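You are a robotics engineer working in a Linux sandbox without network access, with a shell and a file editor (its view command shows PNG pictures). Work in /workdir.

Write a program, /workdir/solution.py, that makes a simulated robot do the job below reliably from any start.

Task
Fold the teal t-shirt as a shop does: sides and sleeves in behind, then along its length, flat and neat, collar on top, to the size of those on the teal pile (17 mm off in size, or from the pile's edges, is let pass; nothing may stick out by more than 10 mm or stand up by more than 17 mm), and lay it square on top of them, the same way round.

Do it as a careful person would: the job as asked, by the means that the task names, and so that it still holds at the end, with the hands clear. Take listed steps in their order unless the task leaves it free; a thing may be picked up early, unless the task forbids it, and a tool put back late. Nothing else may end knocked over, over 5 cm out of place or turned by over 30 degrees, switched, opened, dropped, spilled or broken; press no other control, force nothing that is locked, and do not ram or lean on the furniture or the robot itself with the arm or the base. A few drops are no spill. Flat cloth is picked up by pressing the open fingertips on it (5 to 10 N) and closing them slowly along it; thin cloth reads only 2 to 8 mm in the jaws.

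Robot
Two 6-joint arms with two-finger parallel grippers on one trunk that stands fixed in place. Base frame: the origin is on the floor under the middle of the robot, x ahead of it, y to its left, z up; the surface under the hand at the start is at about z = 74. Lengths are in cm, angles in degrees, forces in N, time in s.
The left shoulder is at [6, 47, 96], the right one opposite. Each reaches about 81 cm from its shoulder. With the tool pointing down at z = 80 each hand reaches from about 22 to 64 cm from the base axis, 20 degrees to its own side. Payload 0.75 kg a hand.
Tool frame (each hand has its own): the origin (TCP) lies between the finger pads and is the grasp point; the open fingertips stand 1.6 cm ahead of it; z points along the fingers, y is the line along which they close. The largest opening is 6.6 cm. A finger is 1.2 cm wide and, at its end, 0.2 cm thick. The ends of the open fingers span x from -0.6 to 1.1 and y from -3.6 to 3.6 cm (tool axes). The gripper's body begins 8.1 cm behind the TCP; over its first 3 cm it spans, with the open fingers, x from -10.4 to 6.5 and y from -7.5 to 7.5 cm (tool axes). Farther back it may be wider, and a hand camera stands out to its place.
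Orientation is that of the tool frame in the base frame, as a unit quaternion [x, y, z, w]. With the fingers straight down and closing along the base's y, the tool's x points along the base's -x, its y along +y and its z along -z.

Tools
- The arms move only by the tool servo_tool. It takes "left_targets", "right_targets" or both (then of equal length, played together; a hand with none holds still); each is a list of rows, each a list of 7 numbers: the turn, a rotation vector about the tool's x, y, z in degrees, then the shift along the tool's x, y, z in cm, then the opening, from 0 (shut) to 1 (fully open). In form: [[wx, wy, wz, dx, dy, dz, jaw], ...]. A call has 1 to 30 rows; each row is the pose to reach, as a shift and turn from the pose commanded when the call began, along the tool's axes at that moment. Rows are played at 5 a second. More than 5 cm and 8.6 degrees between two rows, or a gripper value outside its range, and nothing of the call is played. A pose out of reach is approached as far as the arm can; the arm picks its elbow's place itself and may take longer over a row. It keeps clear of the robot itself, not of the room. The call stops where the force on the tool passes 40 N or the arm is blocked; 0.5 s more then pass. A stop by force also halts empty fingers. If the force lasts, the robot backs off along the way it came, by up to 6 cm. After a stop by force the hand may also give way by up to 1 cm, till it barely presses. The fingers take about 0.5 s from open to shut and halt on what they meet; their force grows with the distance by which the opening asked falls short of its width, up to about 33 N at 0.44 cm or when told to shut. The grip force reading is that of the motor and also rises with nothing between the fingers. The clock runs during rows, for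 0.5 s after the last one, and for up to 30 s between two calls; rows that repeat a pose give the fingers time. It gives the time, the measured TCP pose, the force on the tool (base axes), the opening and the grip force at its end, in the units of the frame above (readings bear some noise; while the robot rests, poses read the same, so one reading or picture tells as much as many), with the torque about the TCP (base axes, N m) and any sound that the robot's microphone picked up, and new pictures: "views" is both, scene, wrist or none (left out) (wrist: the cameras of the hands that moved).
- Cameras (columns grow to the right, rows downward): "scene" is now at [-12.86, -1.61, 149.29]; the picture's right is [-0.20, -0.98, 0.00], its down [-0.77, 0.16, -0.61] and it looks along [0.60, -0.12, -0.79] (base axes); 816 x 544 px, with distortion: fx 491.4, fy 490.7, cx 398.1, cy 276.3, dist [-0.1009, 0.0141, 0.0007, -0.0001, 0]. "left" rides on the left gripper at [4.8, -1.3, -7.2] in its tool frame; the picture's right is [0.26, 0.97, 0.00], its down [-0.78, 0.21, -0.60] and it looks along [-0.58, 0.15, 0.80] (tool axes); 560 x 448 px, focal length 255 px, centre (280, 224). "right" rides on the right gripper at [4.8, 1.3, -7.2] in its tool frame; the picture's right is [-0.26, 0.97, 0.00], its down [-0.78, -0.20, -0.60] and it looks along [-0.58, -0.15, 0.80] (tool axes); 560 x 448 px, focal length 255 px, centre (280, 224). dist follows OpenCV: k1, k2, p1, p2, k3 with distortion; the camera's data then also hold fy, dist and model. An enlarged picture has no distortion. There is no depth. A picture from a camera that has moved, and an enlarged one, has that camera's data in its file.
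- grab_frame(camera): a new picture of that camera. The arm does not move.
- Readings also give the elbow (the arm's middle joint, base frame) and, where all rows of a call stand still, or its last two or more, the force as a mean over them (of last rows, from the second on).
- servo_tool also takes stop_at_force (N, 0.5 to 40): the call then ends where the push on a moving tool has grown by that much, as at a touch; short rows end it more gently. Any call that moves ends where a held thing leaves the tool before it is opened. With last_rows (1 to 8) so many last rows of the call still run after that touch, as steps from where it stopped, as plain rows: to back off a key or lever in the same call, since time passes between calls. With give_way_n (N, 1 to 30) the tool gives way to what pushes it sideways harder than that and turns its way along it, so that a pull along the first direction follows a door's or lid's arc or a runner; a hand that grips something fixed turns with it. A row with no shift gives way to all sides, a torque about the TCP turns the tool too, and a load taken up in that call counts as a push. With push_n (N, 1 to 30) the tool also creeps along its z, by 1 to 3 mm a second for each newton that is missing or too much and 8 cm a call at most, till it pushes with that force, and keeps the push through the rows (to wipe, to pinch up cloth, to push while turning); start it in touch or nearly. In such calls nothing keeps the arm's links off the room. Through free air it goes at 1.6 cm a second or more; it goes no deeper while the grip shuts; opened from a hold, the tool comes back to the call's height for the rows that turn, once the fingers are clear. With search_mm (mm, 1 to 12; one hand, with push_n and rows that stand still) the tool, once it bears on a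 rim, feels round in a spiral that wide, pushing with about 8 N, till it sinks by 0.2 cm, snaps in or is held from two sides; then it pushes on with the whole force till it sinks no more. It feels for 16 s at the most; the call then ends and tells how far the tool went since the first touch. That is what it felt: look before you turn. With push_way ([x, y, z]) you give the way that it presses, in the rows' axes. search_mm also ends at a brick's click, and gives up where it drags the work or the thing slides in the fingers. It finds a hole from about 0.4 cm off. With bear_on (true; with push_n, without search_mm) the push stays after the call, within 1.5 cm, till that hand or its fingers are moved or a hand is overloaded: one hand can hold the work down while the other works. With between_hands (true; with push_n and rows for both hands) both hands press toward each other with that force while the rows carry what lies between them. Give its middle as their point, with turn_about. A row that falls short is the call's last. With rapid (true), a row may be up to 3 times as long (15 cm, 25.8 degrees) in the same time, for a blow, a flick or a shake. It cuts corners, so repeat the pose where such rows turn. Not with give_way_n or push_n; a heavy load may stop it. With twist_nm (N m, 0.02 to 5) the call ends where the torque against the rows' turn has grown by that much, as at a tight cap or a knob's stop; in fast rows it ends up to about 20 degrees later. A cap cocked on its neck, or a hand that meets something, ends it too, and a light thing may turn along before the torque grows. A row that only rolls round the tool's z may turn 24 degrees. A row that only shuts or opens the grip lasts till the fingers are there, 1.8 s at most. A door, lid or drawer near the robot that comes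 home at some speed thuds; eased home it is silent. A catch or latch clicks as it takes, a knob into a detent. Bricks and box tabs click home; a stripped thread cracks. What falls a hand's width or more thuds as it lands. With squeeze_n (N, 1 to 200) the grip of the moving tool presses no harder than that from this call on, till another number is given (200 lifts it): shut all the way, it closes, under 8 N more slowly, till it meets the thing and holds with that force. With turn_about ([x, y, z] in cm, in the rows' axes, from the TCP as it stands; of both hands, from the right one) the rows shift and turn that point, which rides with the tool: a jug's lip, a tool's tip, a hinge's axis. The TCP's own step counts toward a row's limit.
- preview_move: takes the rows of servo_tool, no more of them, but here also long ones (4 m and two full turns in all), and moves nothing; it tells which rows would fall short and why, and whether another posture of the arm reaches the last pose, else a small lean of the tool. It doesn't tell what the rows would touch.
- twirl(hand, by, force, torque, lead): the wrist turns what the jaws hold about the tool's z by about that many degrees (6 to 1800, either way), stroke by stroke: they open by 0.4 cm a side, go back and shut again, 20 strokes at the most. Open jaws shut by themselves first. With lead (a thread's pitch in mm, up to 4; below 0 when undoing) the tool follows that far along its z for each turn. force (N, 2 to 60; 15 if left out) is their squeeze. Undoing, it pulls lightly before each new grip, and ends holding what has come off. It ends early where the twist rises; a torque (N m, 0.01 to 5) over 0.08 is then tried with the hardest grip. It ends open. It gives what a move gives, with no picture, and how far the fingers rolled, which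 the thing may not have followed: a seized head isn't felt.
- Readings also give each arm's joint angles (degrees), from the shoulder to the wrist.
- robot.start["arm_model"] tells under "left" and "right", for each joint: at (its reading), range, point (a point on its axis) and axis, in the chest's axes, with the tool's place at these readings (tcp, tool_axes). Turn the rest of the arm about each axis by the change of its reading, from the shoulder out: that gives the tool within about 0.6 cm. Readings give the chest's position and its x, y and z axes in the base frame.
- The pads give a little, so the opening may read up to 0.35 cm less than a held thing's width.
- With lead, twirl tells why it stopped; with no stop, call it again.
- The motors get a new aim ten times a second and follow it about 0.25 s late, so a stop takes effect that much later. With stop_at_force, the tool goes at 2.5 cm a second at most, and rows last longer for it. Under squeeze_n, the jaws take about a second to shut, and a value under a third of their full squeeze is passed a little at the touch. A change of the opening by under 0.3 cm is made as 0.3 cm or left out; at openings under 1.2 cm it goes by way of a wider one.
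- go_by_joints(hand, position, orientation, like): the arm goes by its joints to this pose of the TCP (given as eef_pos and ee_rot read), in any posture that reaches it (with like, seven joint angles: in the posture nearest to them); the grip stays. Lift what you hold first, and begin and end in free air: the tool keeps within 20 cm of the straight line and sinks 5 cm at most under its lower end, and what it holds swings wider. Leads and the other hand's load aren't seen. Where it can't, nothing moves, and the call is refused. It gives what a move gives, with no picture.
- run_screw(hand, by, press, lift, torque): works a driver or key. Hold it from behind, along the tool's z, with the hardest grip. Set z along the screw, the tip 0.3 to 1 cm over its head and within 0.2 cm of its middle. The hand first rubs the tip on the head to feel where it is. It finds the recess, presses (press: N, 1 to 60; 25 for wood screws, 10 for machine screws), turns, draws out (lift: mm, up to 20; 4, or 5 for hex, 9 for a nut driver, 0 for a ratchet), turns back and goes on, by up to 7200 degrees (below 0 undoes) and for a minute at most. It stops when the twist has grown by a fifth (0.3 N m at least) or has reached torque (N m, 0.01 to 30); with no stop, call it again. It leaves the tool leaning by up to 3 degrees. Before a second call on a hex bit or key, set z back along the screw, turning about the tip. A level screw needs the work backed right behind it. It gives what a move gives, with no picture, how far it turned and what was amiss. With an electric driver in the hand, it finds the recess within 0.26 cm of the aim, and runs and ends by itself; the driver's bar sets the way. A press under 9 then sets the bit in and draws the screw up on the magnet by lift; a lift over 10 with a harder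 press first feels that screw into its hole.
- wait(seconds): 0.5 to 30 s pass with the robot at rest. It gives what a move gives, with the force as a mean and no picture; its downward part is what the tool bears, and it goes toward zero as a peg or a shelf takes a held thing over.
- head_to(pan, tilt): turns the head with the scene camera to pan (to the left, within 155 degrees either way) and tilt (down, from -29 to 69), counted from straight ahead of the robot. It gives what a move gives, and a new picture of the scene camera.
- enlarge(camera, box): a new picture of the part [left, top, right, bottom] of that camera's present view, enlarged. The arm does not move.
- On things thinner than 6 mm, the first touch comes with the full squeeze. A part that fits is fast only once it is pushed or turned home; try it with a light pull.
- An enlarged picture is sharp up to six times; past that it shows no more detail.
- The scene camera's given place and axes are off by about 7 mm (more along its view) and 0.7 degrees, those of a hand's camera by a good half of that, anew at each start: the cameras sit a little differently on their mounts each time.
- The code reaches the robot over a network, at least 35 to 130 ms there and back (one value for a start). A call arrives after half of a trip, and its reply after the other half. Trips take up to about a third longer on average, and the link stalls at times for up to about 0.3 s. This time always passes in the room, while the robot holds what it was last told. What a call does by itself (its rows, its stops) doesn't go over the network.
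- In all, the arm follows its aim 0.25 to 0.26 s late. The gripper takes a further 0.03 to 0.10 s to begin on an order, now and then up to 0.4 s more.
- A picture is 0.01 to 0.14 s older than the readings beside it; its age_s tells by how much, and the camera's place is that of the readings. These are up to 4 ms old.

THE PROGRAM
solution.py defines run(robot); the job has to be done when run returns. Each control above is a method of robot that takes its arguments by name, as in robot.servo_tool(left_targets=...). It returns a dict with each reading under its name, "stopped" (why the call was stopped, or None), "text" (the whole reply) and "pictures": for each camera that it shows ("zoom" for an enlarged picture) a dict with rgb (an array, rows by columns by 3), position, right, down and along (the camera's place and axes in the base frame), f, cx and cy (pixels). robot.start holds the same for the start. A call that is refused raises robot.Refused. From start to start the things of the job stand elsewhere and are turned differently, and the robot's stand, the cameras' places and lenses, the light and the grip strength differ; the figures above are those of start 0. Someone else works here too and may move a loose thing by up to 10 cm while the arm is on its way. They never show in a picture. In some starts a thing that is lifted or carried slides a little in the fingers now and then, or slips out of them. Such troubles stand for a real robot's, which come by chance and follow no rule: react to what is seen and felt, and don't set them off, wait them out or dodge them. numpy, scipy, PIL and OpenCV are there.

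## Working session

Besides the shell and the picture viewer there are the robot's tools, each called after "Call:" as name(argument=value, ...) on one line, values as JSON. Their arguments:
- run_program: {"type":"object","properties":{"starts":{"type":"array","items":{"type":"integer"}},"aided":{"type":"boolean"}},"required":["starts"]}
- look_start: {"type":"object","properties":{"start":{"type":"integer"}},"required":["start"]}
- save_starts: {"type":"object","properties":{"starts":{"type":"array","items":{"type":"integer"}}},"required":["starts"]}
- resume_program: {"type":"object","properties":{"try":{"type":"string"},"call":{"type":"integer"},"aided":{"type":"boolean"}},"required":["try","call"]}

Start 0 reads:
time: 0.0
left_eef_pos: [34.66, 7.05, 96.57]
left_ee_rot: [0.0, 1.0, 0.006, -0.004]
left_ft_force: [-0.4, -0.5, -0.2]
left_ft_torque: [0.0, -0.01, -0.01]
left_opening: 6.59
left_gripper_force: 0.0
left_joint angles: [54.3, 28.7, 0.0, 66.9, 0.1, 85.3, 54.3]
left_elbow: [17.41, 31.11, 119.49]
right_eef_pos: [36.4, -20.67, 105.02]
right_ee_rot: [-0.001, 1.0, -0.004, -0.003]
right_ft_force: [0.0, 0.6, 0.4]
right_ft_torque: [0.03, 0.01, 0.01]
right_opening: 6.59
right_gripper_force: 0.1
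right_joint angles: [40.9, 8.7, 0.0, 80.9, 0.0, 91.1, 40.8]
right_elbow: [13.89, -40.2, 124.79]
chest position: [-0.01, -0.0, 95.99]
chest axes: [[1.0, 0.0004, 0.0], [-0.0004, 1.0, 0.0], [0.0, 0.0, 1.0]]
head pan, tilt: [-11.6, 52.1]
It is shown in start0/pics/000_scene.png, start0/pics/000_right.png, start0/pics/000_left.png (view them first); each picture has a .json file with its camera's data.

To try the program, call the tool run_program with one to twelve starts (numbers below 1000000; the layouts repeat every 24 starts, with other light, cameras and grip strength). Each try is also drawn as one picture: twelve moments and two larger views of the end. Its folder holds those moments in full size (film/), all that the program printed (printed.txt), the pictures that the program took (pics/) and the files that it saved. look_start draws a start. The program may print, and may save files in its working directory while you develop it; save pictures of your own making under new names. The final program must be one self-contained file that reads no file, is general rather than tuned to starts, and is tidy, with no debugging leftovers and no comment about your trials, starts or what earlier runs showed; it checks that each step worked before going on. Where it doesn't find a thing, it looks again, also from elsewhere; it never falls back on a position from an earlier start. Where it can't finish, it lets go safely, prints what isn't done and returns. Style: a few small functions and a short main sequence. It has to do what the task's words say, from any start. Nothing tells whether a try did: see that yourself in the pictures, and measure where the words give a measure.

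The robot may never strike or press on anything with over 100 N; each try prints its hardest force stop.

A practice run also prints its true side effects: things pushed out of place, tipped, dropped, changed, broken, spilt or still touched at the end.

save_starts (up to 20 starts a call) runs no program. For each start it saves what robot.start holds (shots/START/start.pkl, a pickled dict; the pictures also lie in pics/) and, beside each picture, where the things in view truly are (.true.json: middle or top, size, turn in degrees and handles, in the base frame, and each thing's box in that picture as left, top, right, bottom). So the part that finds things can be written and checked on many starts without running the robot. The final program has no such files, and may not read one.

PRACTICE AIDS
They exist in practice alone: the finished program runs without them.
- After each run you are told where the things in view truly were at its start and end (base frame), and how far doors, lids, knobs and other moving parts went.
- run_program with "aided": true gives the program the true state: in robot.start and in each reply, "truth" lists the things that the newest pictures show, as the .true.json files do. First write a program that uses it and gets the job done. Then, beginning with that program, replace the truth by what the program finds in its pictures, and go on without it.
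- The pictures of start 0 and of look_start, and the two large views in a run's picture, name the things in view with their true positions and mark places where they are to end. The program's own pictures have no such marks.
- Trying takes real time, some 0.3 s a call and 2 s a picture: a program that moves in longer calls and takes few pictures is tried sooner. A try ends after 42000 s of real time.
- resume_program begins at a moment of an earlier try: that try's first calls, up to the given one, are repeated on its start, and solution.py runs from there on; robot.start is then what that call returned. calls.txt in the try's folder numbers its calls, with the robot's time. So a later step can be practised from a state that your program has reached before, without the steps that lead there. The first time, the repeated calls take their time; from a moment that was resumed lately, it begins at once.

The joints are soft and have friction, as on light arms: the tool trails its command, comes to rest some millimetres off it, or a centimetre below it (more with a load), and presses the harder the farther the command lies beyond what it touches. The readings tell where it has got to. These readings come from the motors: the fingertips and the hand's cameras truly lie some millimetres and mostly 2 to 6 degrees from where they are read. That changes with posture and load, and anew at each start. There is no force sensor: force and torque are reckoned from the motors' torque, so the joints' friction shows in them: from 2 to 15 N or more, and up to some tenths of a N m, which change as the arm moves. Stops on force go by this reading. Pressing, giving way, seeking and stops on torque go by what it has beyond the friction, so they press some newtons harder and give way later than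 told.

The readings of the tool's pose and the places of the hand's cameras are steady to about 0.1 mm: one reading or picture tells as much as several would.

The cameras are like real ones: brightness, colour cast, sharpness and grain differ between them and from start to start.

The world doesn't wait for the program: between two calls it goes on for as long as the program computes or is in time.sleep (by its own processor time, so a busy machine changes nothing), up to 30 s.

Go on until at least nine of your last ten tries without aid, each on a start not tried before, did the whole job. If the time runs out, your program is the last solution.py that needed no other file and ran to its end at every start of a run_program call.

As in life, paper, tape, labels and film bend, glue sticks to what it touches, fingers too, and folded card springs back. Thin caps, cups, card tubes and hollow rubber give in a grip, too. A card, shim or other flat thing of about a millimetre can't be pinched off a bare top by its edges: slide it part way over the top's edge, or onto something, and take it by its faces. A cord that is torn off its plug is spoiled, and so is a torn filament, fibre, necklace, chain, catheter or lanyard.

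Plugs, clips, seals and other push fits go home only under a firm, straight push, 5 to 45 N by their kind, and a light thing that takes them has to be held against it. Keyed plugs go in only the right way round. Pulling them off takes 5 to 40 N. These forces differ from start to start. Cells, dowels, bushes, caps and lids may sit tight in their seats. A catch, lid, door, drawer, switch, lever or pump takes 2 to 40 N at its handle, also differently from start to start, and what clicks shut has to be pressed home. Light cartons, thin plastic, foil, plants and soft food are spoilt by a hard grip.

```bash
cd /workdir; ls -laR . | head -50; cat start0/pics/*.json; nproc; free -g; python3 -c "import cv2, scipy, numpy; print(cv2.__version__, scipy.__version__, numpy.__version__)"; pip list 2>/dev/null
```

```text
.:
total 16
drwxr-xr-x  4 agent agent 4096 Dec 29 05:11 .
drwxr-xr-x 22 root  root  4096 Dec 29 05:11 ..
drwxr-xr-x  2 agent agent 4096 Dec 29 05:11 pics
drwxr-xr-x  3 agent agent 4096 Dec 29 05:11 start0

./pics:
total 8
drwxr-xr-x 2 agent agent 4096 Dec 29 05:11 .
drwxr-xr-x 4 agent agent 4096 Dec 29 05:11 ..

./start0:
total 12
drwxr-xr-x 3 agent agent 4096 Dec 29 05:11 .
drwxr-xr-x 4 agent agent 4096 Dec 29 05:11 ..
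drwxr-xr-x 2 agent agent 4096 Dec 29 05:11 pics

./start0/pics:
total 1212
drwxr-xr-x 2 agent agent   4096 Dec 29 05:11 .
drwxr-xr-x 3 agent agent   4096 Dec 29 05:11 ..
-rw-r--r-- 1 agent agent    193 Jan  1  1970 000_left.json
-rw-r--r-- 1 agent agent 291461 Jan  1  1970 000_left.png
-rw-r--r-- 1 agent agent    197 Jan  1  1970 000_right.json
-rw-r--r-- 1 agent agent 365801 Jan  1  1970 000_right.png
-rw-r--r-- 1 agent agent    275 Jan  1  1970 000_scene.json
-rw-r--r-- 1 agent agent 553192 Jan  1  1970 000_scene.png
{"position": [29.98, 5.73, 103.81], "right": [-0.2559, 0.9666, 0.0135], "down": [0.7808, 0.1985, 0.5925], "along": [0.57, 0.1621, -0.8055], "f": 254.8, "cx": 280.0, "cy": 224.0, "age_s": 0.031}{"position": [31.65, -19.38, 112.33], "right": [0.2541, 0.9671, -0.009], "down": [0.7799, -0.1994, 0.5933], "along": [0.572, -0.1578, -0.8049], "f": 254.8, "cx": 280.0, "cy": 224.0, "age_s": 0.036}{"position": [-12.86, -1.61, 149.29], "right": [-0.201, -0.9796, 0.0], "down": [-0.7726, 0.1585, -0.6147], "along": [0.6022, -0.1236, -0.7887], "f": 491.4, "cx": 398.1, "cy": 276.3, "fy": 490.7, "dist": [-0.1009, 0.0141, 0.0007, -0.0001, 0], "model": "radial", "age_s": 0.02}2
               total        used        free      shared  buff/cache   available
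Mem:               3           0           3           0           0           3
Swap:              0           0           0
4.12.0 1.16.1 2.3.5
```

View /workdir/start0/pics/000_scene.png

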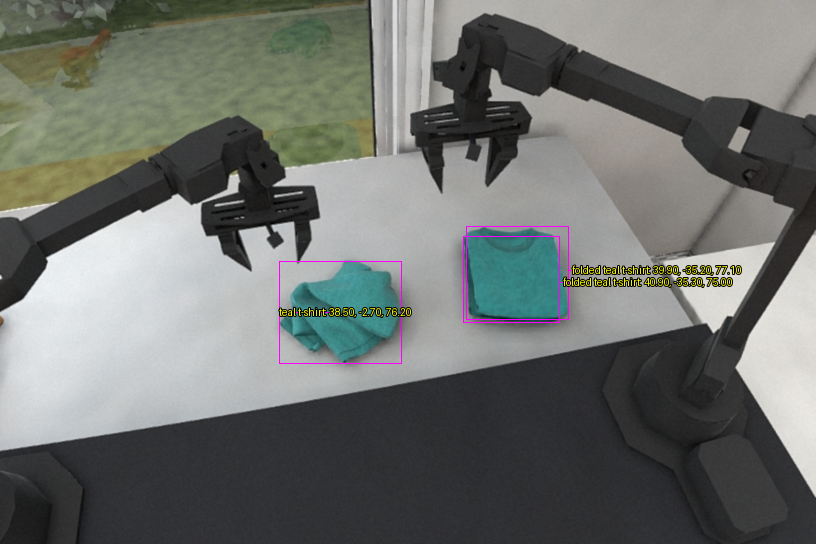

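View /workdir/start0/pics/000_right.png

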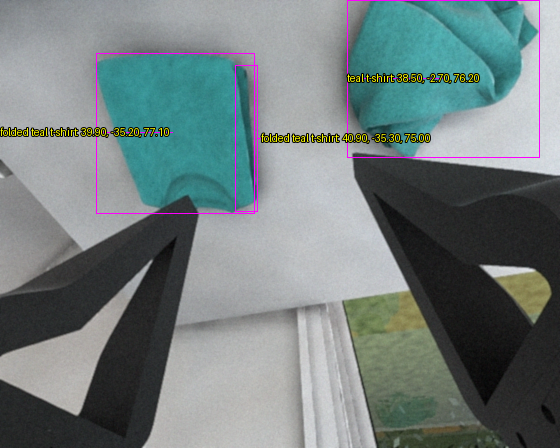

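View /workdir/start0/pics/000_left.png

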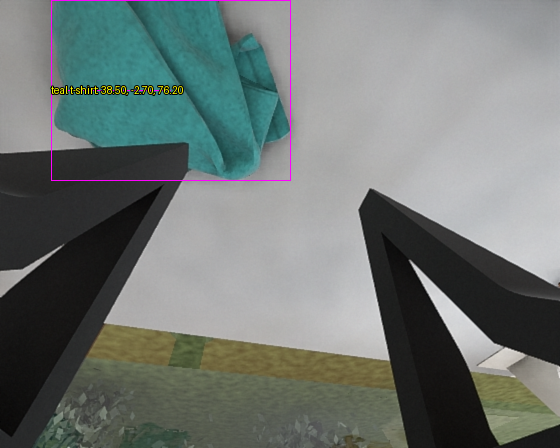

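Call:
save_starts(starts=[0,1,2,3,4,5,6,7,8,9,10,11,12,13,14,15,16,17,18,19])

```text
shots/0: start.pkl, pics/000_scene.true.json, pics/000_right.true.json, pics/000_left.true.json
shots/1: start.pkl, pics/000_scene.true.json, pics/000_right.true.json, pics/000_left.true.json
shots/2: start.pkl, pics/000_scene.true.json, pics/000_right.true.json, pics/000_left.true.json
shots/3: start.pkl, pics/000_scene.true.json, pics/000_right.true.json, pics/000_left.true.json
shots/4: start.pkl, pics/000_scene.true.json, pics/000_right.true.json, pics/000_left.true.json
shots/5: start.pkl, pics/000_scene.true.json, pics/000_right.true.json, pics/000_left.true.json
shots/6: start.pkl, pics/000_scene.true.json, pics/000_right.true.json, pics/000_left.true.json
shots/7: start.pkl, pics/000_scene.true.json, pics/000_right.true.json, pics/000_left.true.json
shots/8: start.pkl, pics/000_scene.true.json, pics/000_right.true.json, pics/000_left.true.json
shots/9: start.pkl, pics/000_scene.true.json, pics/000_right.true.json, pics/000_left.true.json
shots/10: start.pkl, pics/000_scene.true.json, pics/000_right.true.json, pics/000_left.true.json
shots/11: start.pkl, pics/000_scene.true.json, pics/000_right.true.json, pics/000_left.true.json
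shots/12: start.pkl, pics/000_scene.true.json, pics/000_right.true.json, pics/000_left.true.json
shots/13: start.pkl, pics/000_scene.true.json, pics/000_right.true.json, pics/000_left.true.json
shots/14: start.pkl, pics/000_scene.true.json, pics/000_right.true.json, pics/000_left.true.json
shots/15: start.pkl, pics/000_scene.true.json, pics/000_right.true.json, pics/000_left.true.json
shots/16: start.pkl, pics/000_scene.true.json, pics/000_right.true.json, pics/000_left.true.json
shots/17: start.pkl, pics/000_scene.true.json, pics/000_right.true.json, pics/000_left.true.json
shots/18: start.pkl, pics/000_scene.true.json, pics/000_right.true.json, pics/000_left.true.json
shots/19: start.pkl, pics/000_scene.true.json, pics/000_right.true.json, pics/000_left.true.json
```

Call:
look_start(start=1)

```text
time: 0.0
left_eef_pos: [26.69, 11.46, 106.74]
left_ee_rot: [0.0, 1.0, 0.005, -0.003]
left_ft_force: [-0.3, 0.4, -0.7]
left_ft_torque: [0.03, 0.01, -0.02]
left_opening: 6.6
left_gripper_force: 0.0
left_joint angles: [59.8, 10.8, 0.0, 74.7, 0.1, 95.2, 59.7]
left_elbow: [11.79, 37.1, 124.41]
right_eef_pos: [32.91, -13.06, 101.02]
right_ee_rot: [-0.001, 1.0, -0.005, -0.003]
right_ft_force: [-0.2, -1.0, 0.3]
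right_ft_torque: [-0.01, -0.02, -0.04]
right_opening: 6.6
right_gripper_force: 0.1
right_joint angles: [51.6, 15.3, 0.0, 79.3, -0.1, 86.2, 51.5]
right_elbow: [14.49, -36.28, 123.39]
chest position: [0.0, -0.0, 96.01]
chest axes: [[1.0, 0.0, 0.0], [0.0, 1.0, 0.0], [0.0, 0.0, 1.0]]
head pan, tilt: [-13.8, 46.5]
pictures: runs/002_start1/pics/000_scene.png, runs/002_start1/pics/000_right.png, runs/002_start1/pics/000_left.png
```

Call:
save_starts(starts=[20,21,22,23,24,25,26,27,48,49])

```text
shots/20: start.pkl, pics/000_scene.true.json, pics/000_right.true.json, pics/000_left.true.json
shots/21: start.pkl, pics/000_scene.true.json, pics/000_right.true.json, pics/000_left.true.json
shots/22: start.pkl, pics/000_scene.true.json, pics/000_right.true.json, pics/000_left.true.json
shots/23: start.pkl, pics/000_scene.true.json, pics/000_right.true.json, pics/000_left.true.json
shots/24: start.pkl, pics/000_scene.true.json, pics/000_right.true.json, pics/000_left.true.json
shots/25: start.pkl, pics/000_scene.true.json, pics/000_right.true.json, pics/000_left.true.json
shots/26: start.pkl, pics/000_scene.true.json, pics/000_right.true.json, pics/000_left.true.json
shots/27: start.pkl, pics/000_scene.true.json, pics/000_right.true.json, pics/000_left.true.json
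shots/48: start.pkl, pics/000_scene.true.json, pics/000_right.true.json, pics/000_left.true.json
shots/49: start.pkl, pics/000_scene.true.json, pics/000_right.true.json, pics/000_left.true.json
```

```bash
cd /workdir; ls shots/0 shots/0/pics; cat shots/0/pics/000_scene.true.json; echo; python3 -c "
import pickle
s=pickle.load(open('shots/0/start.pkl','rb'))
for k,v in s.items():
    if k=='pictures':
        for c,p in v.items(): print(c,{a:(b if a!='rgb' else b.shape) for a,b in p.items()})
    else: print(k,':',v)
"
```

```text
shots/0:
pics
start.pkl

shots/0/pics:
000_left.json
000_left.png
000_left.true.json
000_right.json
000_right.png
000_right.true.json
000_scene.json
000_scene.png
000_scene.true.json
{"time_s": 0.0, "things": [{"name": "teal t-shirt", "centre": [38.5, -2.7, 76.2], "corners": [[27.5, -0.2, 75.5], [35.3, -11.7, 75.6], [49.5, -3.7, 75.0], [37.6, 10.2, 74.5]], "top_z": 80.5, "own_corners": [[32.9, -3.0, 74.3], [39.1, -2.3, 74.2], [39.3, -9.7, 74.1], [38.6, 9.6, 74.1]], "lies_open": 0.22, "neck": [44.0, -1.1, 74.2], "box": [279, 261, 401, 363]}, {"name": "folded teal t-shirt", "centre": [39.9, -35.2, 77.1], "size": [18.9, 22.9, 2.1], "yaw": -103.0, "tilt": 0, "foot_top_z": [76.1, 78.2], "box": [466, 226, 568, 319]}, {"name": "folded teal t-shirt", "centre": [40.9, -35.3, 75.0], "size": [18.9, 22.9, 2.1], "yaw": -106.0, "tilt": 0, "foot_top_z": [73.8, 76.2], "box": [463, 236, 559, 322]}]}
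stopped : None
text : time: 0.0
left_eef_pos: [34.66, 7.05, 96.57]
left_ee_rot: [0.0, 1.0, 0.006, -0.004]
left_ft_force: [-0.4, -0.5, -0.2]
left_ft_torque: [0.0, -0.01, -0.01]
left_opening: 6.59
left_gripper_force: 0.0
left_joint angles: [54.3, 28.7, 0.0, 66.9, 0.1, 85.3, 54.3]
left_elbow: [17.41, 31.11, 119.49]
right_eef_pos: [36.4, -20.67, 105.02]
right_ee_rot: [-0.001, 1.0, -0.004, -0.003]
right_ft_force: [0.0, 0.6, 0.4]
right_ft_torque: [0.03, 0.01, 0.01]
right_opening: 6.59
right_gripper_force: 0.1
right_joint angles: [40.9, 8.7, 0.0, 80.9, 0.0, 91.1, 40.8]
right_elbow: [13.89, -40.2, 124.79]
chest position: [-0.01, -0.0, 95.99]
chest axes: [[1.0, 0.0004, 0.0], [-0.0004, 1.0, 0.0], [0.0, 0.0, 1.0]]
head pan, tilt: [-11.6, 52.1]
time : 0.0
left_eef_pos : [34.66, 7.05, 96.57]
left_ee_rot : [0.0, 1.0, 0.006, -0.004]
left_ft_force : [-0.4, -0.5, -0.2]
left_ft_torque : [0.0, -0.01, -0.01]
left_opening : 6.59
left_gripper_force : 0.0
left_joint angles : [54.3, 28.7, 0.0, 66.9, 0.1, 85.3, 54.3]
left_elbow : [17.41, 31.11, 119.49]
right_eef_pos : [36.4, -20.67, 105.02]
right_ee_rot : [-0.001, 1.0, -0.004, -0.003]
right_ft_force : [0.0, 0.6, 0.4]
right_ft_torque : [0.03, 0.01, 0.01]
right_opening : 6.59
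right_gripper_force : 0.1
right_joint angles : [40.9, 8.7, 0.0, 80.9, 0.0, 91.1, 40.8]
right_elbow : [13.89, -40.2, 124.79]
chest position : [-0.01, -0.0, 95.99]
chest axes : [[1.0, 0.0004, 0.0], [-0.0004, 1.0, 0.0], [0.0, 0.0, 1.0]]
head pan, tilt : [-11.6, 52.1]
scene {'position': array([-12.86,  -1.61, 149.29]), 'right': array([-0.201 , -0.9796,  0.    ]), 'down': array([-0.7726,  0.1585, -0.6147]), 'along': array([ 0.6022, -0.1236, -0.7887]), 'f': 491.4, 'cx': 398.1, 'cy': 276.3, 'fy': 490.7, 'dist': array([-1.009e-01,  1.410e-02,  7.000e-04, -1.000e-04,  0.000e+00]), 'model': 'radial', 'age_s': 0.02, 'rgb': (544, 816, 3)}
right {'position': array([ 31.65, -19.38, 112.33]), 'right': array([ 0.2541,  0.9671, -0.009 ]), 'down': array([ 0.7799, -0.1994,  0.5933]), 'along': array([ 0.572 , -0.1578, -0.8049]), 'f': 254.8, 'cx': 280.0, 'cy': 224.0, 'age_s': 0.036, 'rgb': (448, 560, 3)}
left {'position': array([ 29.98,   5.73, 103.81]), 'right': array([-0.2559,  0.9666,  0.0135]), 'down': array([0.7808, 0.1985, 0.5925]), 'along': array([ 0.57  ,  0.1621, -0.8055]), 'f': 254.8, 'cx': 280.0, 'cy': 224.0, 'age_s': 0.031, 'rgb': (448, 560, 3)}
arm_model : {'left': {'at': [54.33, 28.7, 0.0, 66.86, 0.07, 85.31, 54.27], 'range': [[-175.0, 175.0], [-104.0, 70.0], [0.0, 0.0], [2.0, 178.0], [-175.0, 175.0], [-105.0, 126.0], [-175.0, 175.0]], 'point': [[6.0, 47.0, -4.81], [6.0, 47.0, 0.0], [6.0, 47.0, 0.0], [17.45, 31.05, 23.45], [29.05, 14.88, 21.52], [34.86, 6.8, 20.55], [34.75, 6.92, 10.07]], 'axis': [[0.0, 0.0, -1.0], [0.8124, 0.5831, 0.0], [0.0, 0.0, 0.0], [0.8124, 0.5831, 0.0], [-0.5804, 0.8086, 0.097], [0.8123, 0.5832, -0.0013], [0.0099, -0.0116, 0.9999]], 'slides': [False, False, False, False, False, False, False], 'tcp': [34.67, 7.03, 0.57], 'tool_axes': [[-1.0, 0.0, 0.0091],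 [0.0001, 0.9999, 0.0116], [-0.0091, 0.0116, -0.9999]]}, 'right': {'at': [40.91, 8.67, 0.0, 80.9, -0.02, 91.09, 40.75], 'range': [[-175.0, 175.0], [-104.0, 70.0], [0.0, 0.0], [2.0, 178.0], [-175.0, 175.0], [-105.0, 126.0], [-175.0, 175.0]], 'point': [[6.0, -47.0, -4.8], [6.0, -47.0, 0.0], [6.0, -47.0, 0.0], [13.87, -40.18, 28.76], [28.98, -27.09, 28.91], [36.54, -20.54, 28.99], [36.45, -20.62, 18.51]], 'axis': [[0.0, 0.0, 1.0], [-0.6548, 0.7558, 0.0], [0.0, 0.0, 0.0], [-0.6548, 0.7558, 0.0], [0.7557, 0.6548, 0.0075], [-0.6548, 0.7558, -0.0003], [-0.0085, -0.0078, -0.9999]], 'slides': [False, False, False, False, False, False, False], 'tcp': [36.38, -20.69, 9.01], 'tool_axes': [[-1.0, -0.0019, 0.0077], [-0.002, 1.0, -0.0078], [-0.0077, -0.0078, -0.9999]]}}
```

```bash
cd /workdir; mkdir -p tmp; python3 -c "
import pickle,json,numpy as np,cv2
ims=[]
for i in list(range(28))+[48,49]:
    s=pickle.load(open(f'shots/{i}/start.pkl','rb'))
    t=json.load(open(f'shots/{i}/pics/000_scene.true.json'))
    print(i,s['head pan, tilt'],s['pictures']['scene']['position'],s['chest position'],s['left_eef_pos'],s['right_eef_pos'],s['arm_model']['left']['point'][1])
    for th in t['things']:
        print('    ',{k:v for k,v in th.items() if k not in('box','corners')})
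    im=s['pictures']['scene']['rgb'][:,:,::-1].copy()
    cv2.putText(im,str(i),(10,40),0,1.2,(0,0,255),3)
    ims.append(cv2.resize(im,(612,408),interpolation=cv2.INTER_AREA))
for k in range(3):
    a=ims[k*9:k*9+9]
    cv2.imwrite(f'tmp/m{k}.jpg',np.vstack([np.hstack(a[j*3:j*3+3]) for j in range(3)]))
"
```

```text
0 [-11.6, 52.1] [-12.86  -1.61 149.29] [-0.01, -0.0, 95.99] [34.66, 7.05, 96.57] [36.4, -20.67, 105.02] [6.0, 47.0, 0.0]
     {'name': 'teal t-shirt', 'centre': [38.5, -2.7, 76.2], 'top_z': 80.5, 'own_corners': [[32.9, -3.0, 74.3], [39.1, -2.3, 74.2], [39.3, -9.7, 74.1], [38.6, 9.6, 74.1]], 'lies_open': 0.22, 'neck': [44.0, -1.1, 74.2]}
     {'name': 'folded teal t-shirt', 'centre': [39.9, -35.2, 77.1], 'size': [18.9, 22.9, 2.1], 'yaw': -103.0, 'tilt': 0, 'foot_top_z': [76.1, 78.2]}
     {'name': 'folded teal t-shirt', 'centre': [40.9, -35.3, 75.0], 'size': [18.9, 22.9, 2.1], 'yaw': -106.0, 'tilt': 0, 'foot_top_z': [73.8, 76.2]}
1 [-13.8, 46.5] [-12.37  -2.04 150.11] [0.0, -0.0, 96.01] [26.69, 11.46, 106.74] [32.91, -13.06, 101.02] [6.0, 47.0, 0.0]
     {'name': 'teal t-shirt', 'centre': [40.1, -4.4, 76.2], 'top_z': 80.5, 'own_corners': [[34.5, -4.5, 74.3], [40.7, -4.0, 74.2], [40.6, -11.4, 74.1], [40.6, 7.9, 74.2]], 'lies_open': 0.22, 'neck': [45.7, -3.0, 74.2]}
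     {'name': 'folded teal t-shirt', 'centre': [39.6, -25.3, 77.1], 'size': [18.9, 22.9, 2.1], 'yaw': -83.0, 'tilt': 0, 'foot_top_z': [76.1, 78.2]}
     {'name': 'folded teal t-shirt', 'centre': [40.7, -24.3, 75.0], 'size': [18.9, 22.9, 2.1], 'yaw': -86.0, 'tilt': 0, 'foot_top_z': [73.8, 76.2]}
2 [23.7, 49.5] [-13.11   3.31 149.66] [0.0, 0.01, 96.0] [35.76, 21.68, 100.19] [28.14, -7.08, 106.49] [6.0, 47.0, 0.0]
     {'name': 'teal t-shirt', 'centre': [42.7, 12.5, 76.2], 'top_z': 80.5, 'own_corners': [[37.2, 12.4, 74.3], [43.4, 12.9, 74.2], [43.3, 5.5, 74.1], [43.3, 24.8, 74.2]], 'lies_open': 0.22, 'neck': [48.4, 13.9, 74.2]}
     {'name': 'folded teal t-shirt', 'centre': [39.5, -22.3, 77.1], 'size': [18.9, 22.9, 2.1], 'yaw': -96.0, 'tilt': 0, 'foot_top_z': [76.1, 78.2]}
     {'name': 'folded teal t-shirt', 'centre': [40.5, -22.6, 75.0], 'size': [18.9, 22.9, 2.1], 'yaw': -99.0, 'tilt': 0, 'foot_top_z': [73.8, 76.2]}
3 [-4.3, 56.0] [-13.16  -0.57 148.76] [-0.01, 0.0, 96.0] [34.53, 7.95, 99.18] [31.45, -16.39, 104.9] [6.0, 47.0, 0.0]
     {'name': 'teal t-shirt', 'centre': [47.7, -2.3, 76.2], 'top_z': 80.5, 'own_corners': [[43.9, -6.3, 74.3], [47.9, -1.6, 74.2], [53.1, -6.8, 74.1], [39.4, 6.7, 74.1]], 'lies_open': 0.22, 'neck': [50.7, 2.7, 74.2]}
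     {'name': 'folded teal t-shirt', 'centre': [48.8, -43.0, 77.1], 'size': [18.9, 22.9, 2.1], 'yaw': -111.0, 'tilt': 0, 'foot_top_z': [76.1, 78.2]}
     {'name': 'folded teal t-shirt', 'centre': [49.7, -42.6, 75.0], 'size': [18.9, 22.9, 2.1], 'yaw': -114.0, 'tilt': 0, 'foot_top_z': [73.8, 76.2]}
4 [5.8, 43.7] [-11.92   0.89 150.53] [0.0, -0.01, 96.0] [33.58, 11.21, 101.68] [36.73, -20.02, 100.17] [6.0, 47.0, 0.0]
     {'name': 'teal t-shirt', 'centre': [42.5, -2.5, 76.2], 'top_z': 80.5, 'own_corners': [[37.7, -5.3, 74.3], [42.8, -1.9, 74.2], [46.4, -8.3, 74.1], [36.9, 8.5, 74.1]], 'lies_open': 0.22, 'neck': [46.7, 1.5, 74.2]}
     {'name': 'folded teal t-shirt', 'centre': [46.4, -31.4, 77.1], 'size': [18.9, 22.9, 2.1], 'yaw': -89.0, 'tilt': 0, 'foot_top_z': [76.1, 78.2]}
     {'name': 'folded teal t-shirt', 'centre': [47.4, -31.0, 75.0], 'size': [18.9, 22.9, 2.1], 'yaw': -91.0, 'tilt': 0, 'foot_top_z': [73.8, 76.2]}
5 [-9.0, 58.1] [-13.48  -1.15 148.49] [0.0, -0.02, 95.99] [27.47, 9.2, 106.38] [31.45, -16.29, 108.0] [6.0, 47.0, 0.0]
     {'name': 'teal t-shirt', 'centre': [51.3, -0.4, 76.2], 'top_z': 80.5, 'own_corners': [[46.6, -3.4, 74.3], [51.6, 0.3, 74.2], [55.4, -6.1, 74.1], [45.4, 10.4, 74.2]], 'lies_open': 0.22, 'neck': [55.4, 3.7, 74.2]}
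     {'name': 'folded teal t-shirt', 'centre': [41.8, -29.6, 77.1], 'size': [18.9, 22.9, 2.1], 'yaw': -113.0, 'tilt': 0, 'foot_top_z': [76.1, 78.2]}
     {'name': 'folded teal t-shirt', 'centre': [42.7, -29.1, 75.0], 'size': [18.9, 22.9, 2.1], 'yaw': -116.0, 'tilt': 0, 'foot_top_z': [73.8, 76.2]}
6 [8.0, 49.2] [-12.48   1.16 149.7 ] [0.01, -0.0, 96.0] [41.38, 30.2, 105.69] [28.83, -3.01, 103.72] [6.0, 47.0, 0.0]
     {'name': 'teal t-shirt', 'centre': [46.8, 10.2, 76.2], 'top_z': 80.5, 'own_corners': [[41.3, 9.3, 74.3], [47.3, 10.6, 74.2], [48.3, 3.3, 74.1], [45.7, 22.4, 74.2]], 'lies_open': 0.22, 'neck': [52.2, 12.3, 74.2]}
     {'name': 'folded teal t-shirt', 'centre': [56.6, -19.8, 77.1], 'size': [18.9, 22.9, 2.1], 'yaw': -76.0, 'tilt': 0, 'foot_top_z': [76.1, 78.2]}
     {'name': 'folded teal t-shirt', 'centre': [57.6, -18.5, 75.0], 'size': [18.9, 22.9, 2.1], 'yaw': -79.0, 'tilt': 0, 'foot_top_z': [73.8, 76.2]}
7 [-26.2, 62.5] [-14.64  -2.98 147.95] [0.02, 0.02, 95.99] [27.68, 8.67, 105.13] [31.33, -16.59, 107.93] [6.0, 47.0, 0.0]
     {'name': 'teal t-shirt', 'centre': [45.2, -9.4, 76.2], 'top_z': 80.5, 'own_corners': [[40.4, -12.3, 74.3], [45.5, -8.8, 74.2], [49.2, -15.2, 74.1], [39.5, 1.5, 74.1]], 'lies_open': 0.22, 'neck': [49.3, -5.4, 74.2]}
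     {'name': 'folded teal t-shirt', 'centre': [37.0, -35.1, 77.1], 'size': [18.9, 22.9, 2.1], 'yaw': -87.0, 'tilt': 0, 'foot_top_z': [76.1, 78.2]}
     {'name': 'folded teal t-shirt', 'centre': [38.0, -34.6, 75.0], 'size': [18.9, 22.9, 2.1], 'yaw': -90.0, 'tilt': 0, 'foot_top_z': [73.8, 76.2]}
8 [-7.8, 44.0] [-11.98  -1.19 150.48] [0.01, 0.02, 96.01] [34.52, 7.85, 99.0] [34.9, -23.04, 106.81] [6.0, 47.0, 0.0]
     {'name': 'teal t-shirt', 'centre': [45.9, -3.7, 76.2], 'top_z': 80.5, 'own_corners': [[40.4, -4.2, 74.3], [46.5, -3.3, 74.2], [46.9, -10.7, 74.1], [45.7, 8.6, 74.1]], 'lies_open': 0.22, 'neck': [51.4, -2.0, 74.2]}
     {'name': 'folded teal t-shirt', 'centre': [40.5, -30.1, 77.1], 'size': [18.9, 22.9, 2.1], 'yaw': -108.0, 'tilt': 0, 'foot_top_z': [76.1, 78.2]}
     {'name': 'folded teal t-shirt', 'centre': [41.4, -29.9, 75.0], 'size': [18.9, 22.9, 2.1], 'yaw': -110.0, 'tilt': 0, 'foot_top_z': [73.8, 76.2]}
9 [-13.3, 43.9] [-12.12  -2.04 150.5 ] [-0.01, 0.0, 96.01] [34.31, 24.02, 107.11] [34.06, -9.67, 101.03] [6.0, 47.0, 0.0]
     {'name': 'teal t-shirt', 'centre': [56.1, 6.5, 76.2], 'top_z': 80.5, 'own_corners': [[51.3, 3.7, 74.3], [56.4, 7.1, 74.2], [60.0, 0.7, 74.1], [50.5, 17.5, 74.1]], 'lies_open': 0.22, 'neck': [60.3, 10.5, 74.2]}
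     {'name': 'folded teal t-shirt', 'centre': [43.0, -29.7, 77.1], 'size': [18.9, 22.9, 2.1], 'yaw': -59.0, 'tilt': 0, 'foot_top_z': [76.1, 78.2]}
     {'name': 'folded teal t-shirt', 'centre': [43.6, -29.2, 75.0], 'size': [18.9, 22.9, 2.1], 'yaw': -62.0, 'tilt': 0, 'foot_top_z': [73.8, 76.2]}
10 [11.6, 59.3] [-13.69   1.44 148.33] [-0.01, 0.01, 95.99] [34.48, 23.74, 108.95] [35.02, -4.77, 96.52] [6.0, 47.0, 0.0]
     {'name': 'teal t-shirt', 'centre': [48.7, 13.7, 76.2], 'top_z': 80.5, 'own_corners': [[44.2, 10.4, 74.3], [49.0, 14.4, 74.2], [53.2, 8.3, 74.1], [42.0, 24.1, 74.2]], 'lies_open': 0.22, 'neck': [52.5, 18.1, 74.2]}
     {'name': 'folded teal t-shirt', 'centre': [52.2, -20.1, 77.1], 'size': [18.9, 22.9, 2.1], 'yaw': -104.0, 'tilt': 0, 'foot_top_z': [76.1, 78.2]}
     {'name': 'folded teal t-shirt', 'centre': [53.1, -20.2, 75.0], 'size': [18.9, 22.9, 2.1], 'yaw': -106.0, 'tilt': 0, 'foot_top_z': [73.8, 76.2]}
11 [-19.0, 62.1] [-14.28  -2.21 147.99] [-0.01, -0.0, 95.99] [34.55, 7.71, 96.57] [38.43, -25.78, 100.31] [6.0, 47.0, 0.0]
     {'name': 'teal t-shirt', 'centre': [47.8, -7.7, 76.2], 'top_z': 80.5, 'own_corners': [[42.4, -9.2, 74.3], [48.3, -7.2, 74.2], [50.0, -14.4, 74.1], [45.4, 4.3, 74.1]], 'lies_open': 0.22, 'neck': [52.9, -5.1, 74.2]}
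     {'name': 'folded teal t-shirt', 'centre': [39.5, -34.3, 77.1], 'size': [18.9, 22.9, 2.1], 'yaw': -64.0, 'tilt': 0, 'foot_top_z': [76.1, 78.2]}
     {'name': 'folded teal t-shirt', 'centre': [40.2, -33.8, 75.0], 'size': [18.9, 22.9, 2.1], 'yaw': -67.0, 'tilt': 0, 'foot_top_z': [73.8, 76.2]}
12 [7.9, 53.4] [-12.92   1.07 149.11] [-0.01, -0.01, 96.02] [32.13, 15.01, 103.04] [26.23, -12.37, 108.58] [6.0, 47.0, 0.0]
     {'name': 'teal t-shirt', 'centre': [43.4, -5.4, 76.2], 'top_z': 80.5, 'own_corners': [[38.3, -7.5, 74.3], [43.9, -4.9, 74.2], [46.5, -11.8, 74.1], [39.5, 6.2, 74.1]], 'lies_open': 0.22, 'neck': [48.2, -2.1, 74.2]}
     {'name': 'folded teal t-shirt', 'centre': [49.0, -25.5, 77.1], 'size': [18.9, 22.9, 2.1], 'yaw': -102.0, 'tilt': 0, 'foot_top_z': [76.1, 78.2]}
     {'name': 'folded teal t-shirt', 'centre': [50.0, -25.7, 75.0], 'size': [18.9, 22.9, 2.1], 'yaw': -104.0, 'tilt': 0, 'foot_top_z': [73.8, 76.2]}
13 [15.4, 45.7] [-12.37   2.3  150.23] [-0.0, 0.01, 96.0] [39.79, 32.14, 109.61] [34.33, -8.61, 96.6] [6.0, 47.0, 0.0]
     {'name': 'teal t-shirt', 'centre': [49.9, 5.8, 76.2], 'top_z': 80.5, 'own_corners': [[44.5, 4.6, 74.3], [50.5, 6.3, 74.2], [51.8, -1.0, 74.1], [48.1, 18.0, 74.2]], 'lies_open': 0.22, 'neck': [55.2, 8.2, 74.2]}
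     {'name': 'folded teal t-shirt', 'centre': [55.5, -23.8, 77.1], 'size': [18.9, 22.9, 2.1], 'yaw': -102.0, 'tilt': 0, 'foot_top_z': [76.1, 78.2]}
     {'name': 'folded teal t-shirt', 'centre': [56.5, -24.0, 75.0], 'size': [18.9, 22.9, 2.1], 'yaw': -105.0, 'tilt': 0, 'foot_top_z': [73.8, 76.2]}
14 [24.6, 42.0] [-12.55   3.74 150.8 ] [0.0, 0.01, 96.0] [39.5, 22.86, 103.05] [33.83, -10.31, 104.15] [6.0, 47.0, 0.0]
     {'name': 'teal t-shirt', 'centre': [44.1, -0.5, 76.2], 'top_z': 80.5, 'own_corners': [[39.9, -4.2, 74.3], [44.3, 0.2, 74.2], [49.1, -5.4, 74.1], [36.4, 9.1, 74.2]], 'lies_open': 0.22, 'neck': [47.4, 4.2, 74.2]}
     {'name': 'folded teal t-shirt', 'centre': [44.9, -25.2, 77.1], 'size': [18.9, 22.9, 2.1], 'yaw': -104.0, 'tilt': 0, 'foot_top_z': [76.1, 78.2]}
     {'name': 'folded teal t-shirt', 'centre': [45.9, -25.3, 75.0], 'size': [18.9, 22.9, 2.1], 'yaw': -106.0, 'tilt': 0, 'foot_top_z': [73.8, 76.2]}
15 [-12.7, 52.9] [-12.98  -1.75 149.19] [0.01, -0.01, 95.99] [35.06, 22.79, 107.58] [34.43, -7.97, 96.59] [6.0, 47.0, 0.0]
     {'name': 'teal t-shirt', 'centre': [55.7, 6.8, 76.2], 'top_z': 80.5, 'own_corners': [[52.0, 2.6, 74.3], [55.8, 7.5, 74.2], [61.2, 2.5, 74.1], [47.0, 15.6, 74.2]], 'lies_open': 0.22, 'neck': [58.5, 11.9, 74.2]}
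     {'name': 'folded teal t-shirt', 'centre': [54.7, -14.6, 77.1], 'size': [18.9, 22.9, 2.1], 'yaw': -118.0, 'tilt': 0, 'foot_top_z': [76.1, 78.2]}
     {'name': 'folded teal t-shirt', 'centre': [55.6, -14.3, 75.0], 'size': [18.9, 22.9, 2.1], 'yaw': -121.0, 'tilt': 0, 'foot_top_z': [73.8, 76.2]}
16 [4.7, 56.1] [-13.18   0.63 148.74] [-0.0, 0.0, 96.03] [42.56, 29.72, 99.46] [34.92, -5.9, 99.42] [6.0, 47.0, 0.0]
     {'name': 'teal t-shirt', 'centre': [42.4, 6.3, 76.2], 'top_z': 80.5, 'own_corners': [[37.3, 4.2, 74.3], [42.9, 6.8, 74.2], [45.4, -0.1, 74.1], [38.6, 18.0, 74.1]], 'lies_open': 0.22, 'neck': [47.2, 9.6, 74.2]}
     {'name': 'folded teal t-shirt', 'centre': [40.8, -31.3, 77.1], 'size': [18.9, 22.9, 2.1], 'yaw': -84.0, 'tilt': 0, 'foot_top_z': [76.1, 78.2]}
     {'name': 'folded teal t-shirt', 'centre': [42.0, -30.4, 75.0], 'size': [18.9, 22.9, 2.1], 'yaw': -86.0, 'tilt': 0, 'foot_top_z': [73.8, 76.2]}
17 [-4.0, 56.6] [-13.23  -0.52 148.69] [0.0, -0.01, 96.0] [42.86, 32.69, 105.0] [35.12, -4.55, 96.52] [6.0, 47.0, 0.0]
     {'name': 'teal t-shirt', 'centre': [46.7, 12.3, 76.2], 'top_z': 80.5, 'own_corners': [[41.4, 10.7, 74.3], [47.2, 12.8, 74.2], [49.1, 5.7, 74.1], [44.0, 24.3, 74.1]], 'lies_open': 0.22, 'neck': [51.8, 15.1, 74.2]}
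     {'name': 'folded teal t-shirt', 'centre': [47.5, -25.6, 77.1], 'size': [18.9, 22.9, 2.1], 'yaw': -104.0, 'tilt': 0, 'foot_top_z': [76.1, 78.2]}
     {'name': 'folded teal t-shirt', 'centre': [48.5, -25.6, 75.0], 'size': [18.9, 22.9, 2.1], 'yaw': -107.0, 'tilt': 0, 'foot_top_z': [73.8, 76.2]}
18 [10.7, 43.1] [-11.98   1.64 150.62] [-0.0, 0.01, 95.99] [36.59, 20.31, 102.86] [34.31, -8.62, 98.71] [6.0, 47.0, 0.0]
     {'name': 'teal t-shirt', 'centre': [46.6, 13.2, 76.2], 'top_z': 80.5, 'own_corners': [[42.3, 9.8, 74.3], [46.9, 13.9, 74.2], [51.3, 8.0, 74.1], [39.6, 23.4, 74.2]], 'lies_open': 0.22, 'neck': [50.2, 17.8, 74.2]}
     {'name': 'folded teal t-shirt', 'centre': [52.2, -17.7, 77.1], 'size': [18.9, 22.9, 2.1], 'yaw': -102.0, 'tilt': 0, 'foot_top_z': [76.1, 78.2]}
     {'name': 'folded teal t-shirt', 'centre': [53.2, -17.8, 75.0], 'size': [18.9, 22.9, 2.1], 'yaw': -105.0, 'tilt': 0, 'foot_top_z': [73.8, 76.2]}
19 [-0.7, 58.5] [-1.3440e+01 -8.0000e-02  1.4843e+02] [0.0, 0.01, 96.0] [35.84, 28.22, 104.06] [34.55, -7.55, 96.58] [6.0, 47.0, 0.0]
     {'name': 'teal t-shirt', 'centre': [51.6, 6.7, 76.2], 'top_z': 80.5, 'own_corners': [[47.0, 3.5, 74.3], [51.9, 7.4, 74.2], [56.0, 1.3, 74.1], [45.1, 17.2, 74.2]], 'lies_open': 0.22, 'neck': [55.4, 11.0, 74.2]}
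     {'name': 'folded teal t-shirt', 'centre': [43.9, -29.7, 77.1], 'size': [18.9, 22.9, 2.1], 'yaw': -101.0, 'tilt': 0, 'foot_top_z': [76.1, 78.2]}
     {'name': 'folded teal t-shirt', 'centre': [44.9, -29.9, 75.0], 'size': [18.9, 22.9, 2.1], 'yaw': -103.0, 'tilt': 0, 'foot_top_z': [73.8, 76.2]}
20 [7.7, 58.4] [-13.49   0.98 148.45] [0.0, 0.02, 96.0] [34.6, 7.41, 99.58] [34.37, -23.78, 108.07] [6.0, 47.0, 0.0]
     {'name': 'teal t-shirt', 'centre': [46.8, -10.6, 76.2], 'top_z': 80.5, 'own_corners': [[41.9, -13.2, 74.3], [47.2, -10.0, 74.2], [50.5, -16.6, 74.1], [41.7, 0.6, 74.1]], 'lies_open': 0.22, 'neck': [51.2, -6.8, 74.2]}
     {'name': 'folded teal t-shirt', 'centre': [41.0, -39.8, 77.1], 'size': [18.9, 22.9, 2.1], 'yaw': -89.0, 'tilt': 0, 'foot_top_z': [76.1, 78.2]}
     {'name': 'folded teal t-shirt', 'centre': [42.0, -39.4, 75.0], 'size': [18.9, 22.9, 2.1], 'yaw': -91.0, 'tilt': 0, 'foot_top_z': [73.8, 76.2]}
21 [-14.1, 47.0] [-12.44  -2.07 150.02] [0.02, 0.01, 96.01] [33.59, 11.15, 99.65] [37.15, -19.23, 102.08] [6.0, 47.0, 0.0]
     {'name': 'teal t-shirt', 'centre': [45.4, -3.2, 76.2], 'top_z': 80.5, 'own_corners': [[40.5, -5.8, 74.3], [45.8, -2.6, 74.2], [49.0, -9.3, 74.1], [40.5, 8.0, 74.2]], 'lies_open': 0.22, 'neck': [49.8, 0.5, 74.2]}
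     {'name': 'folded teal t-shirt', 'centre': [42.4, -45.6, 77.1], 'size': [18.9, 22.9, 2.1], 'yaw': -118.0, 'tilt': 0, 'foot_top_z': [76.1, 78.2]}
     {'name': 'folded teal t-shirt', 'centre': [43.3, -45.2, 75.0], 'size': [18.9, 22.9, 2.1], 'yaw': -121.0, 'tilt': 0, 'foot_top_z': [73.8, 76.2]}
22 [32.1, 50.7] [-13.79   4.33 149.49] [0.0, -0.01, 96.01] [26.47, 11.92, 108.91] [34.37, -8.29, 96.62] [6.0, 47.0, 0.0]
     {'name': 'teal t-shirt', 'centre': [39.5, 7.6, 76.2], 'top_z': 80.5, 'own_corners': [[34.1, 6.1, 74.3], [40.0, 8.1, 74.2], [41.8, 0.9, 74.1], [37.0, 19.6, 74.1]], 'lies_open': 0.22, 'neck': [44.6, 10.3, 74.2]}
     {'name': 'folded teal t-shirt', 'centre': [52.6, -20.5, 77.1], 'size': [18.9, 22.9, 2.1], 'yaw': -59.0, 'tilt': 0, 'foot_top_z': [76.1, 78.2]}
     {'name': 'folded teal t-shirt', 'centre': [53.2, -20.0, 75.0], 'size': [18.9, 22.9, 2.1], 'yaw': -62.0, 'tilt': 0, 'foot_top_z': [73.8, 76.2]}
23 [21.5, 49.0] [-12.95   3.04 149.72] [-0.01, -0.0, 96.0] [30.88, 17.41, 107.44] [33.87, -10.17, 100.58] [6.0, 47.0, 0.0]
     {'name': 'teal t-shirt', 'centre': [47.3, 6.5, 76.2], 'top_z': 80.5, 'own_corners': [[41.9, 5.0, 74.3], [47.8, 7.0, 74.2], [49.6, -0.2, 74.1], [44.7, 18.5, 74.1]], 'lies_open': 0.22, 'neck': [52.4, 9.2, 74.2]}
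     {'name': 'folded teal t-shirt', 'centre': [41.6, -23.8, 77.1], 'size': [18.9, 22.9, 2.1], 'yaw': -120.0, 'tilt': 0, 'foot_top_z': [76.1, 78.2]}
     {'name': 'folded teal t-shirt', 'centre': [42.4, -23.5, 75.0], 'size': [18.9, 22.9, 2.1], 'yaw': -122.0, 'tilt': 0, 'foot_top_z': [73.8, 76.2]}
24 [-8.0, 63.4] [-14.14  -0.93 147.84] [-0.0, 0.0, 96.0] [28.52, 5.23, 105.13] [40.12, -23.88, 103.39] [6.0, 47.0, 0.0]
     {'name': 'teal t-shirt', 'centre': [38.5, -2.7, 76.2], 'top_z': 80.5, 'own_corners': [[32.9, -3.0, 74.3], [39.1, -2.3, 74.2], [39.3, -9.7, 74.1], [38.6, 9.6, 74.1]], 'lies_open': 0.22, 'neck': [44.0, -1.2, 74.2]}
     {'name': 'folded teal t-shirt', 'centre': [39.9, -35.2, 77.1], 'size': [18.9, 22.9, 2.1], 'yaw': -103.0, 'tilt': 0, 'foot_top_z': [76.1, 78.2]}
     {'name': 'folded teal t-shirt', 'centre': [40.9, -35.3, 75.0], 'size': [18.9, 22.9, 2.1], 'yaw': -106.0, 'tilt': 0, 'foot_top_z': [73.8, 76.2]}
25 [19.2, 49.7] [-12.9    2.73 149.63] [-0.03, -0.0, 96.02] [37.62, 18.28, 101.36] [32.17, -14.84, 102.43] [6.0, 47.0, 0.0]
     {'name': 'teal t-shirt', 'centre': [40.1, -4.4, 76.2], 'top_z': 80.5, 'own_corners': [[34.5, -4.5, 74.3], [40.7, -4.0, 74.2], [40.6, -11.4, 74.1], [40.6, 7.9, 74.2]], 'lies_open': 0.22, 'neck': [45.7, -3.0, 74.2]}
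     {'name': 'folded teal t-shirt', 'centre': [39.6, -25.3, 77.1], 'size': [18.9, 22.9, 2.1], 'yaw': -83.0, 'tilt': 0, 'foot_top_z': [76.1, 78.2]}
     {'name': 'folded teal t-shirt', 'centre': [40.7, -24.3, 75.0], 'size': [18.9, 22.9, 2.1], 'yaw': -86.0, 'tilt': 0, 'foot_top_z': [73.8, 76.2]}
26 [16.8, 44.2] [-12.29   2.53 150.45] [0.0, 0.01, 96.0] [38.17, 27.99, 102.2] [28.7, -4.06, 106.03] [6.0, 47.0, 0.0]
     {'name': 'teal t-shirt', 'centre': [42.7, 12.5, 76.2], 'top_z': 80.5, 'own_corners': [[37.2, 12.4, 74.3], [43.4, 12.9, 74.2], [43.3, 5.5, 74.1], [43.3, 24.8, 74.2]], 'lies_open': 0.22, 'neck': [48.4, 13.8, 74.2]}
     {'name': 'folded teal t-shirt', 'centre': [39.5, -22.3, 77.1], 'size': [18.9, 22.9, 2.1], 'yaw': -96.0, 'tilt': 0, 'foot_top_z': [76.1, 78.2]}
     {'name': 'folded teal t-shirt', 'centre': [40.5, -22.6, 75.0], 'size': [18.9, 22.9, 2.1], 'yaw': -99.0, 'tilt': 0, 'foot_top_z': [73.8, 76.2]}
27 [-9.4, 43.2] [-11.95  -1.45 150.61] [-0.0, 0.0, 96.0] [27.18, 10.17, 106.82] [31.38, -16.57, 108.05] [6.0, 47.0, 0.0]
     {'name': 'teal t-shirt', 'centre': [47.7, -2.3, 76.2], 'top_z': 80.5, 'own_corners': [[43.9, -6.3, 74.3], [47.9, -1.6, 74.2], [53.1, -6.8, 74.1], [39.4, 6.7, 74.1]], 'lies_open': 0.22, 'neck': [50.7, 2.7, 74.2]}
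48 [4.7, 54.5] [-12.99   0.62 148.95] [-0.01, 0.0, 96.0] [40.28, 11.06, 96.55] [31.73, -15.83, 104.42] [6.0, 47.0, 0.0]
     {'name': 'teal t-shirt', 'centre': [38.5, -2.7, 76.2], 'top_z': 80.5, 'own_corners': [[32.9, -3.0, 74.3], [39.1, -2.3, 74.2], [39.3, -9.7, 74.1], [38.6, 9.6, 74.1]], 'lies_open': 0.22, 'neck': [44.0, -1.2, 74.2]}
     {'name': 'folded teal t-shirt', 'centre': [39.9, -35.2, 77.1], 'size': [18.9, 22.9, 2.1], 'yaw': -103.0, 'tilt': 0, 'foot_top_z': [76.1, 78.2]}
     {'name': 'folded teal t-shirt', 'centre': [40.9, -35.3, 75.0], 'size': [18.9, 22.9, 2.1], 'yaw': -106.0, 'tilt': 0, 'foot_top_z': [73.8, 76.2]}
49 [-15.0, 60.4] [-13.91  -1.81 148.2 ] [-0.01, -0.0, 96.0] [33.47, 11.49, 99.76] [33.75, -10.67, 102.01] [6.0, 47.0, 0.0]
     {'name': 'teal t-shirt', 'centre': [40.1, -4.4, 76.2], 'top_z': 80.5, 'own_corners': [[34.5, -4.5, 74.3], [40.7, -4.0, 74.2], [40.6, -11.4, 74.1], [40.6, 7.9, 74.2]], 'lies_open': 0.22, 'neck': [45.7, -3.0, 74.2]}
     {'name': 'folded teal t-shirt', 'centre': [39.6, -25.3, 77.1], 'size': [18.9, 22.9, 2.1], 'yaw': -83.0, 'tilt': 0, 'foot_top_z': [76.1, 78.2]}
     {'name': 'folded teal t-shirt', 'centre': [40.7, -24.3, 75.0], 'size': [18.9, 22.9, 2.1], 'yaw': -86.0, 'tilt': 0, 'foot_top_z': [73.8, 76.2]}
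```

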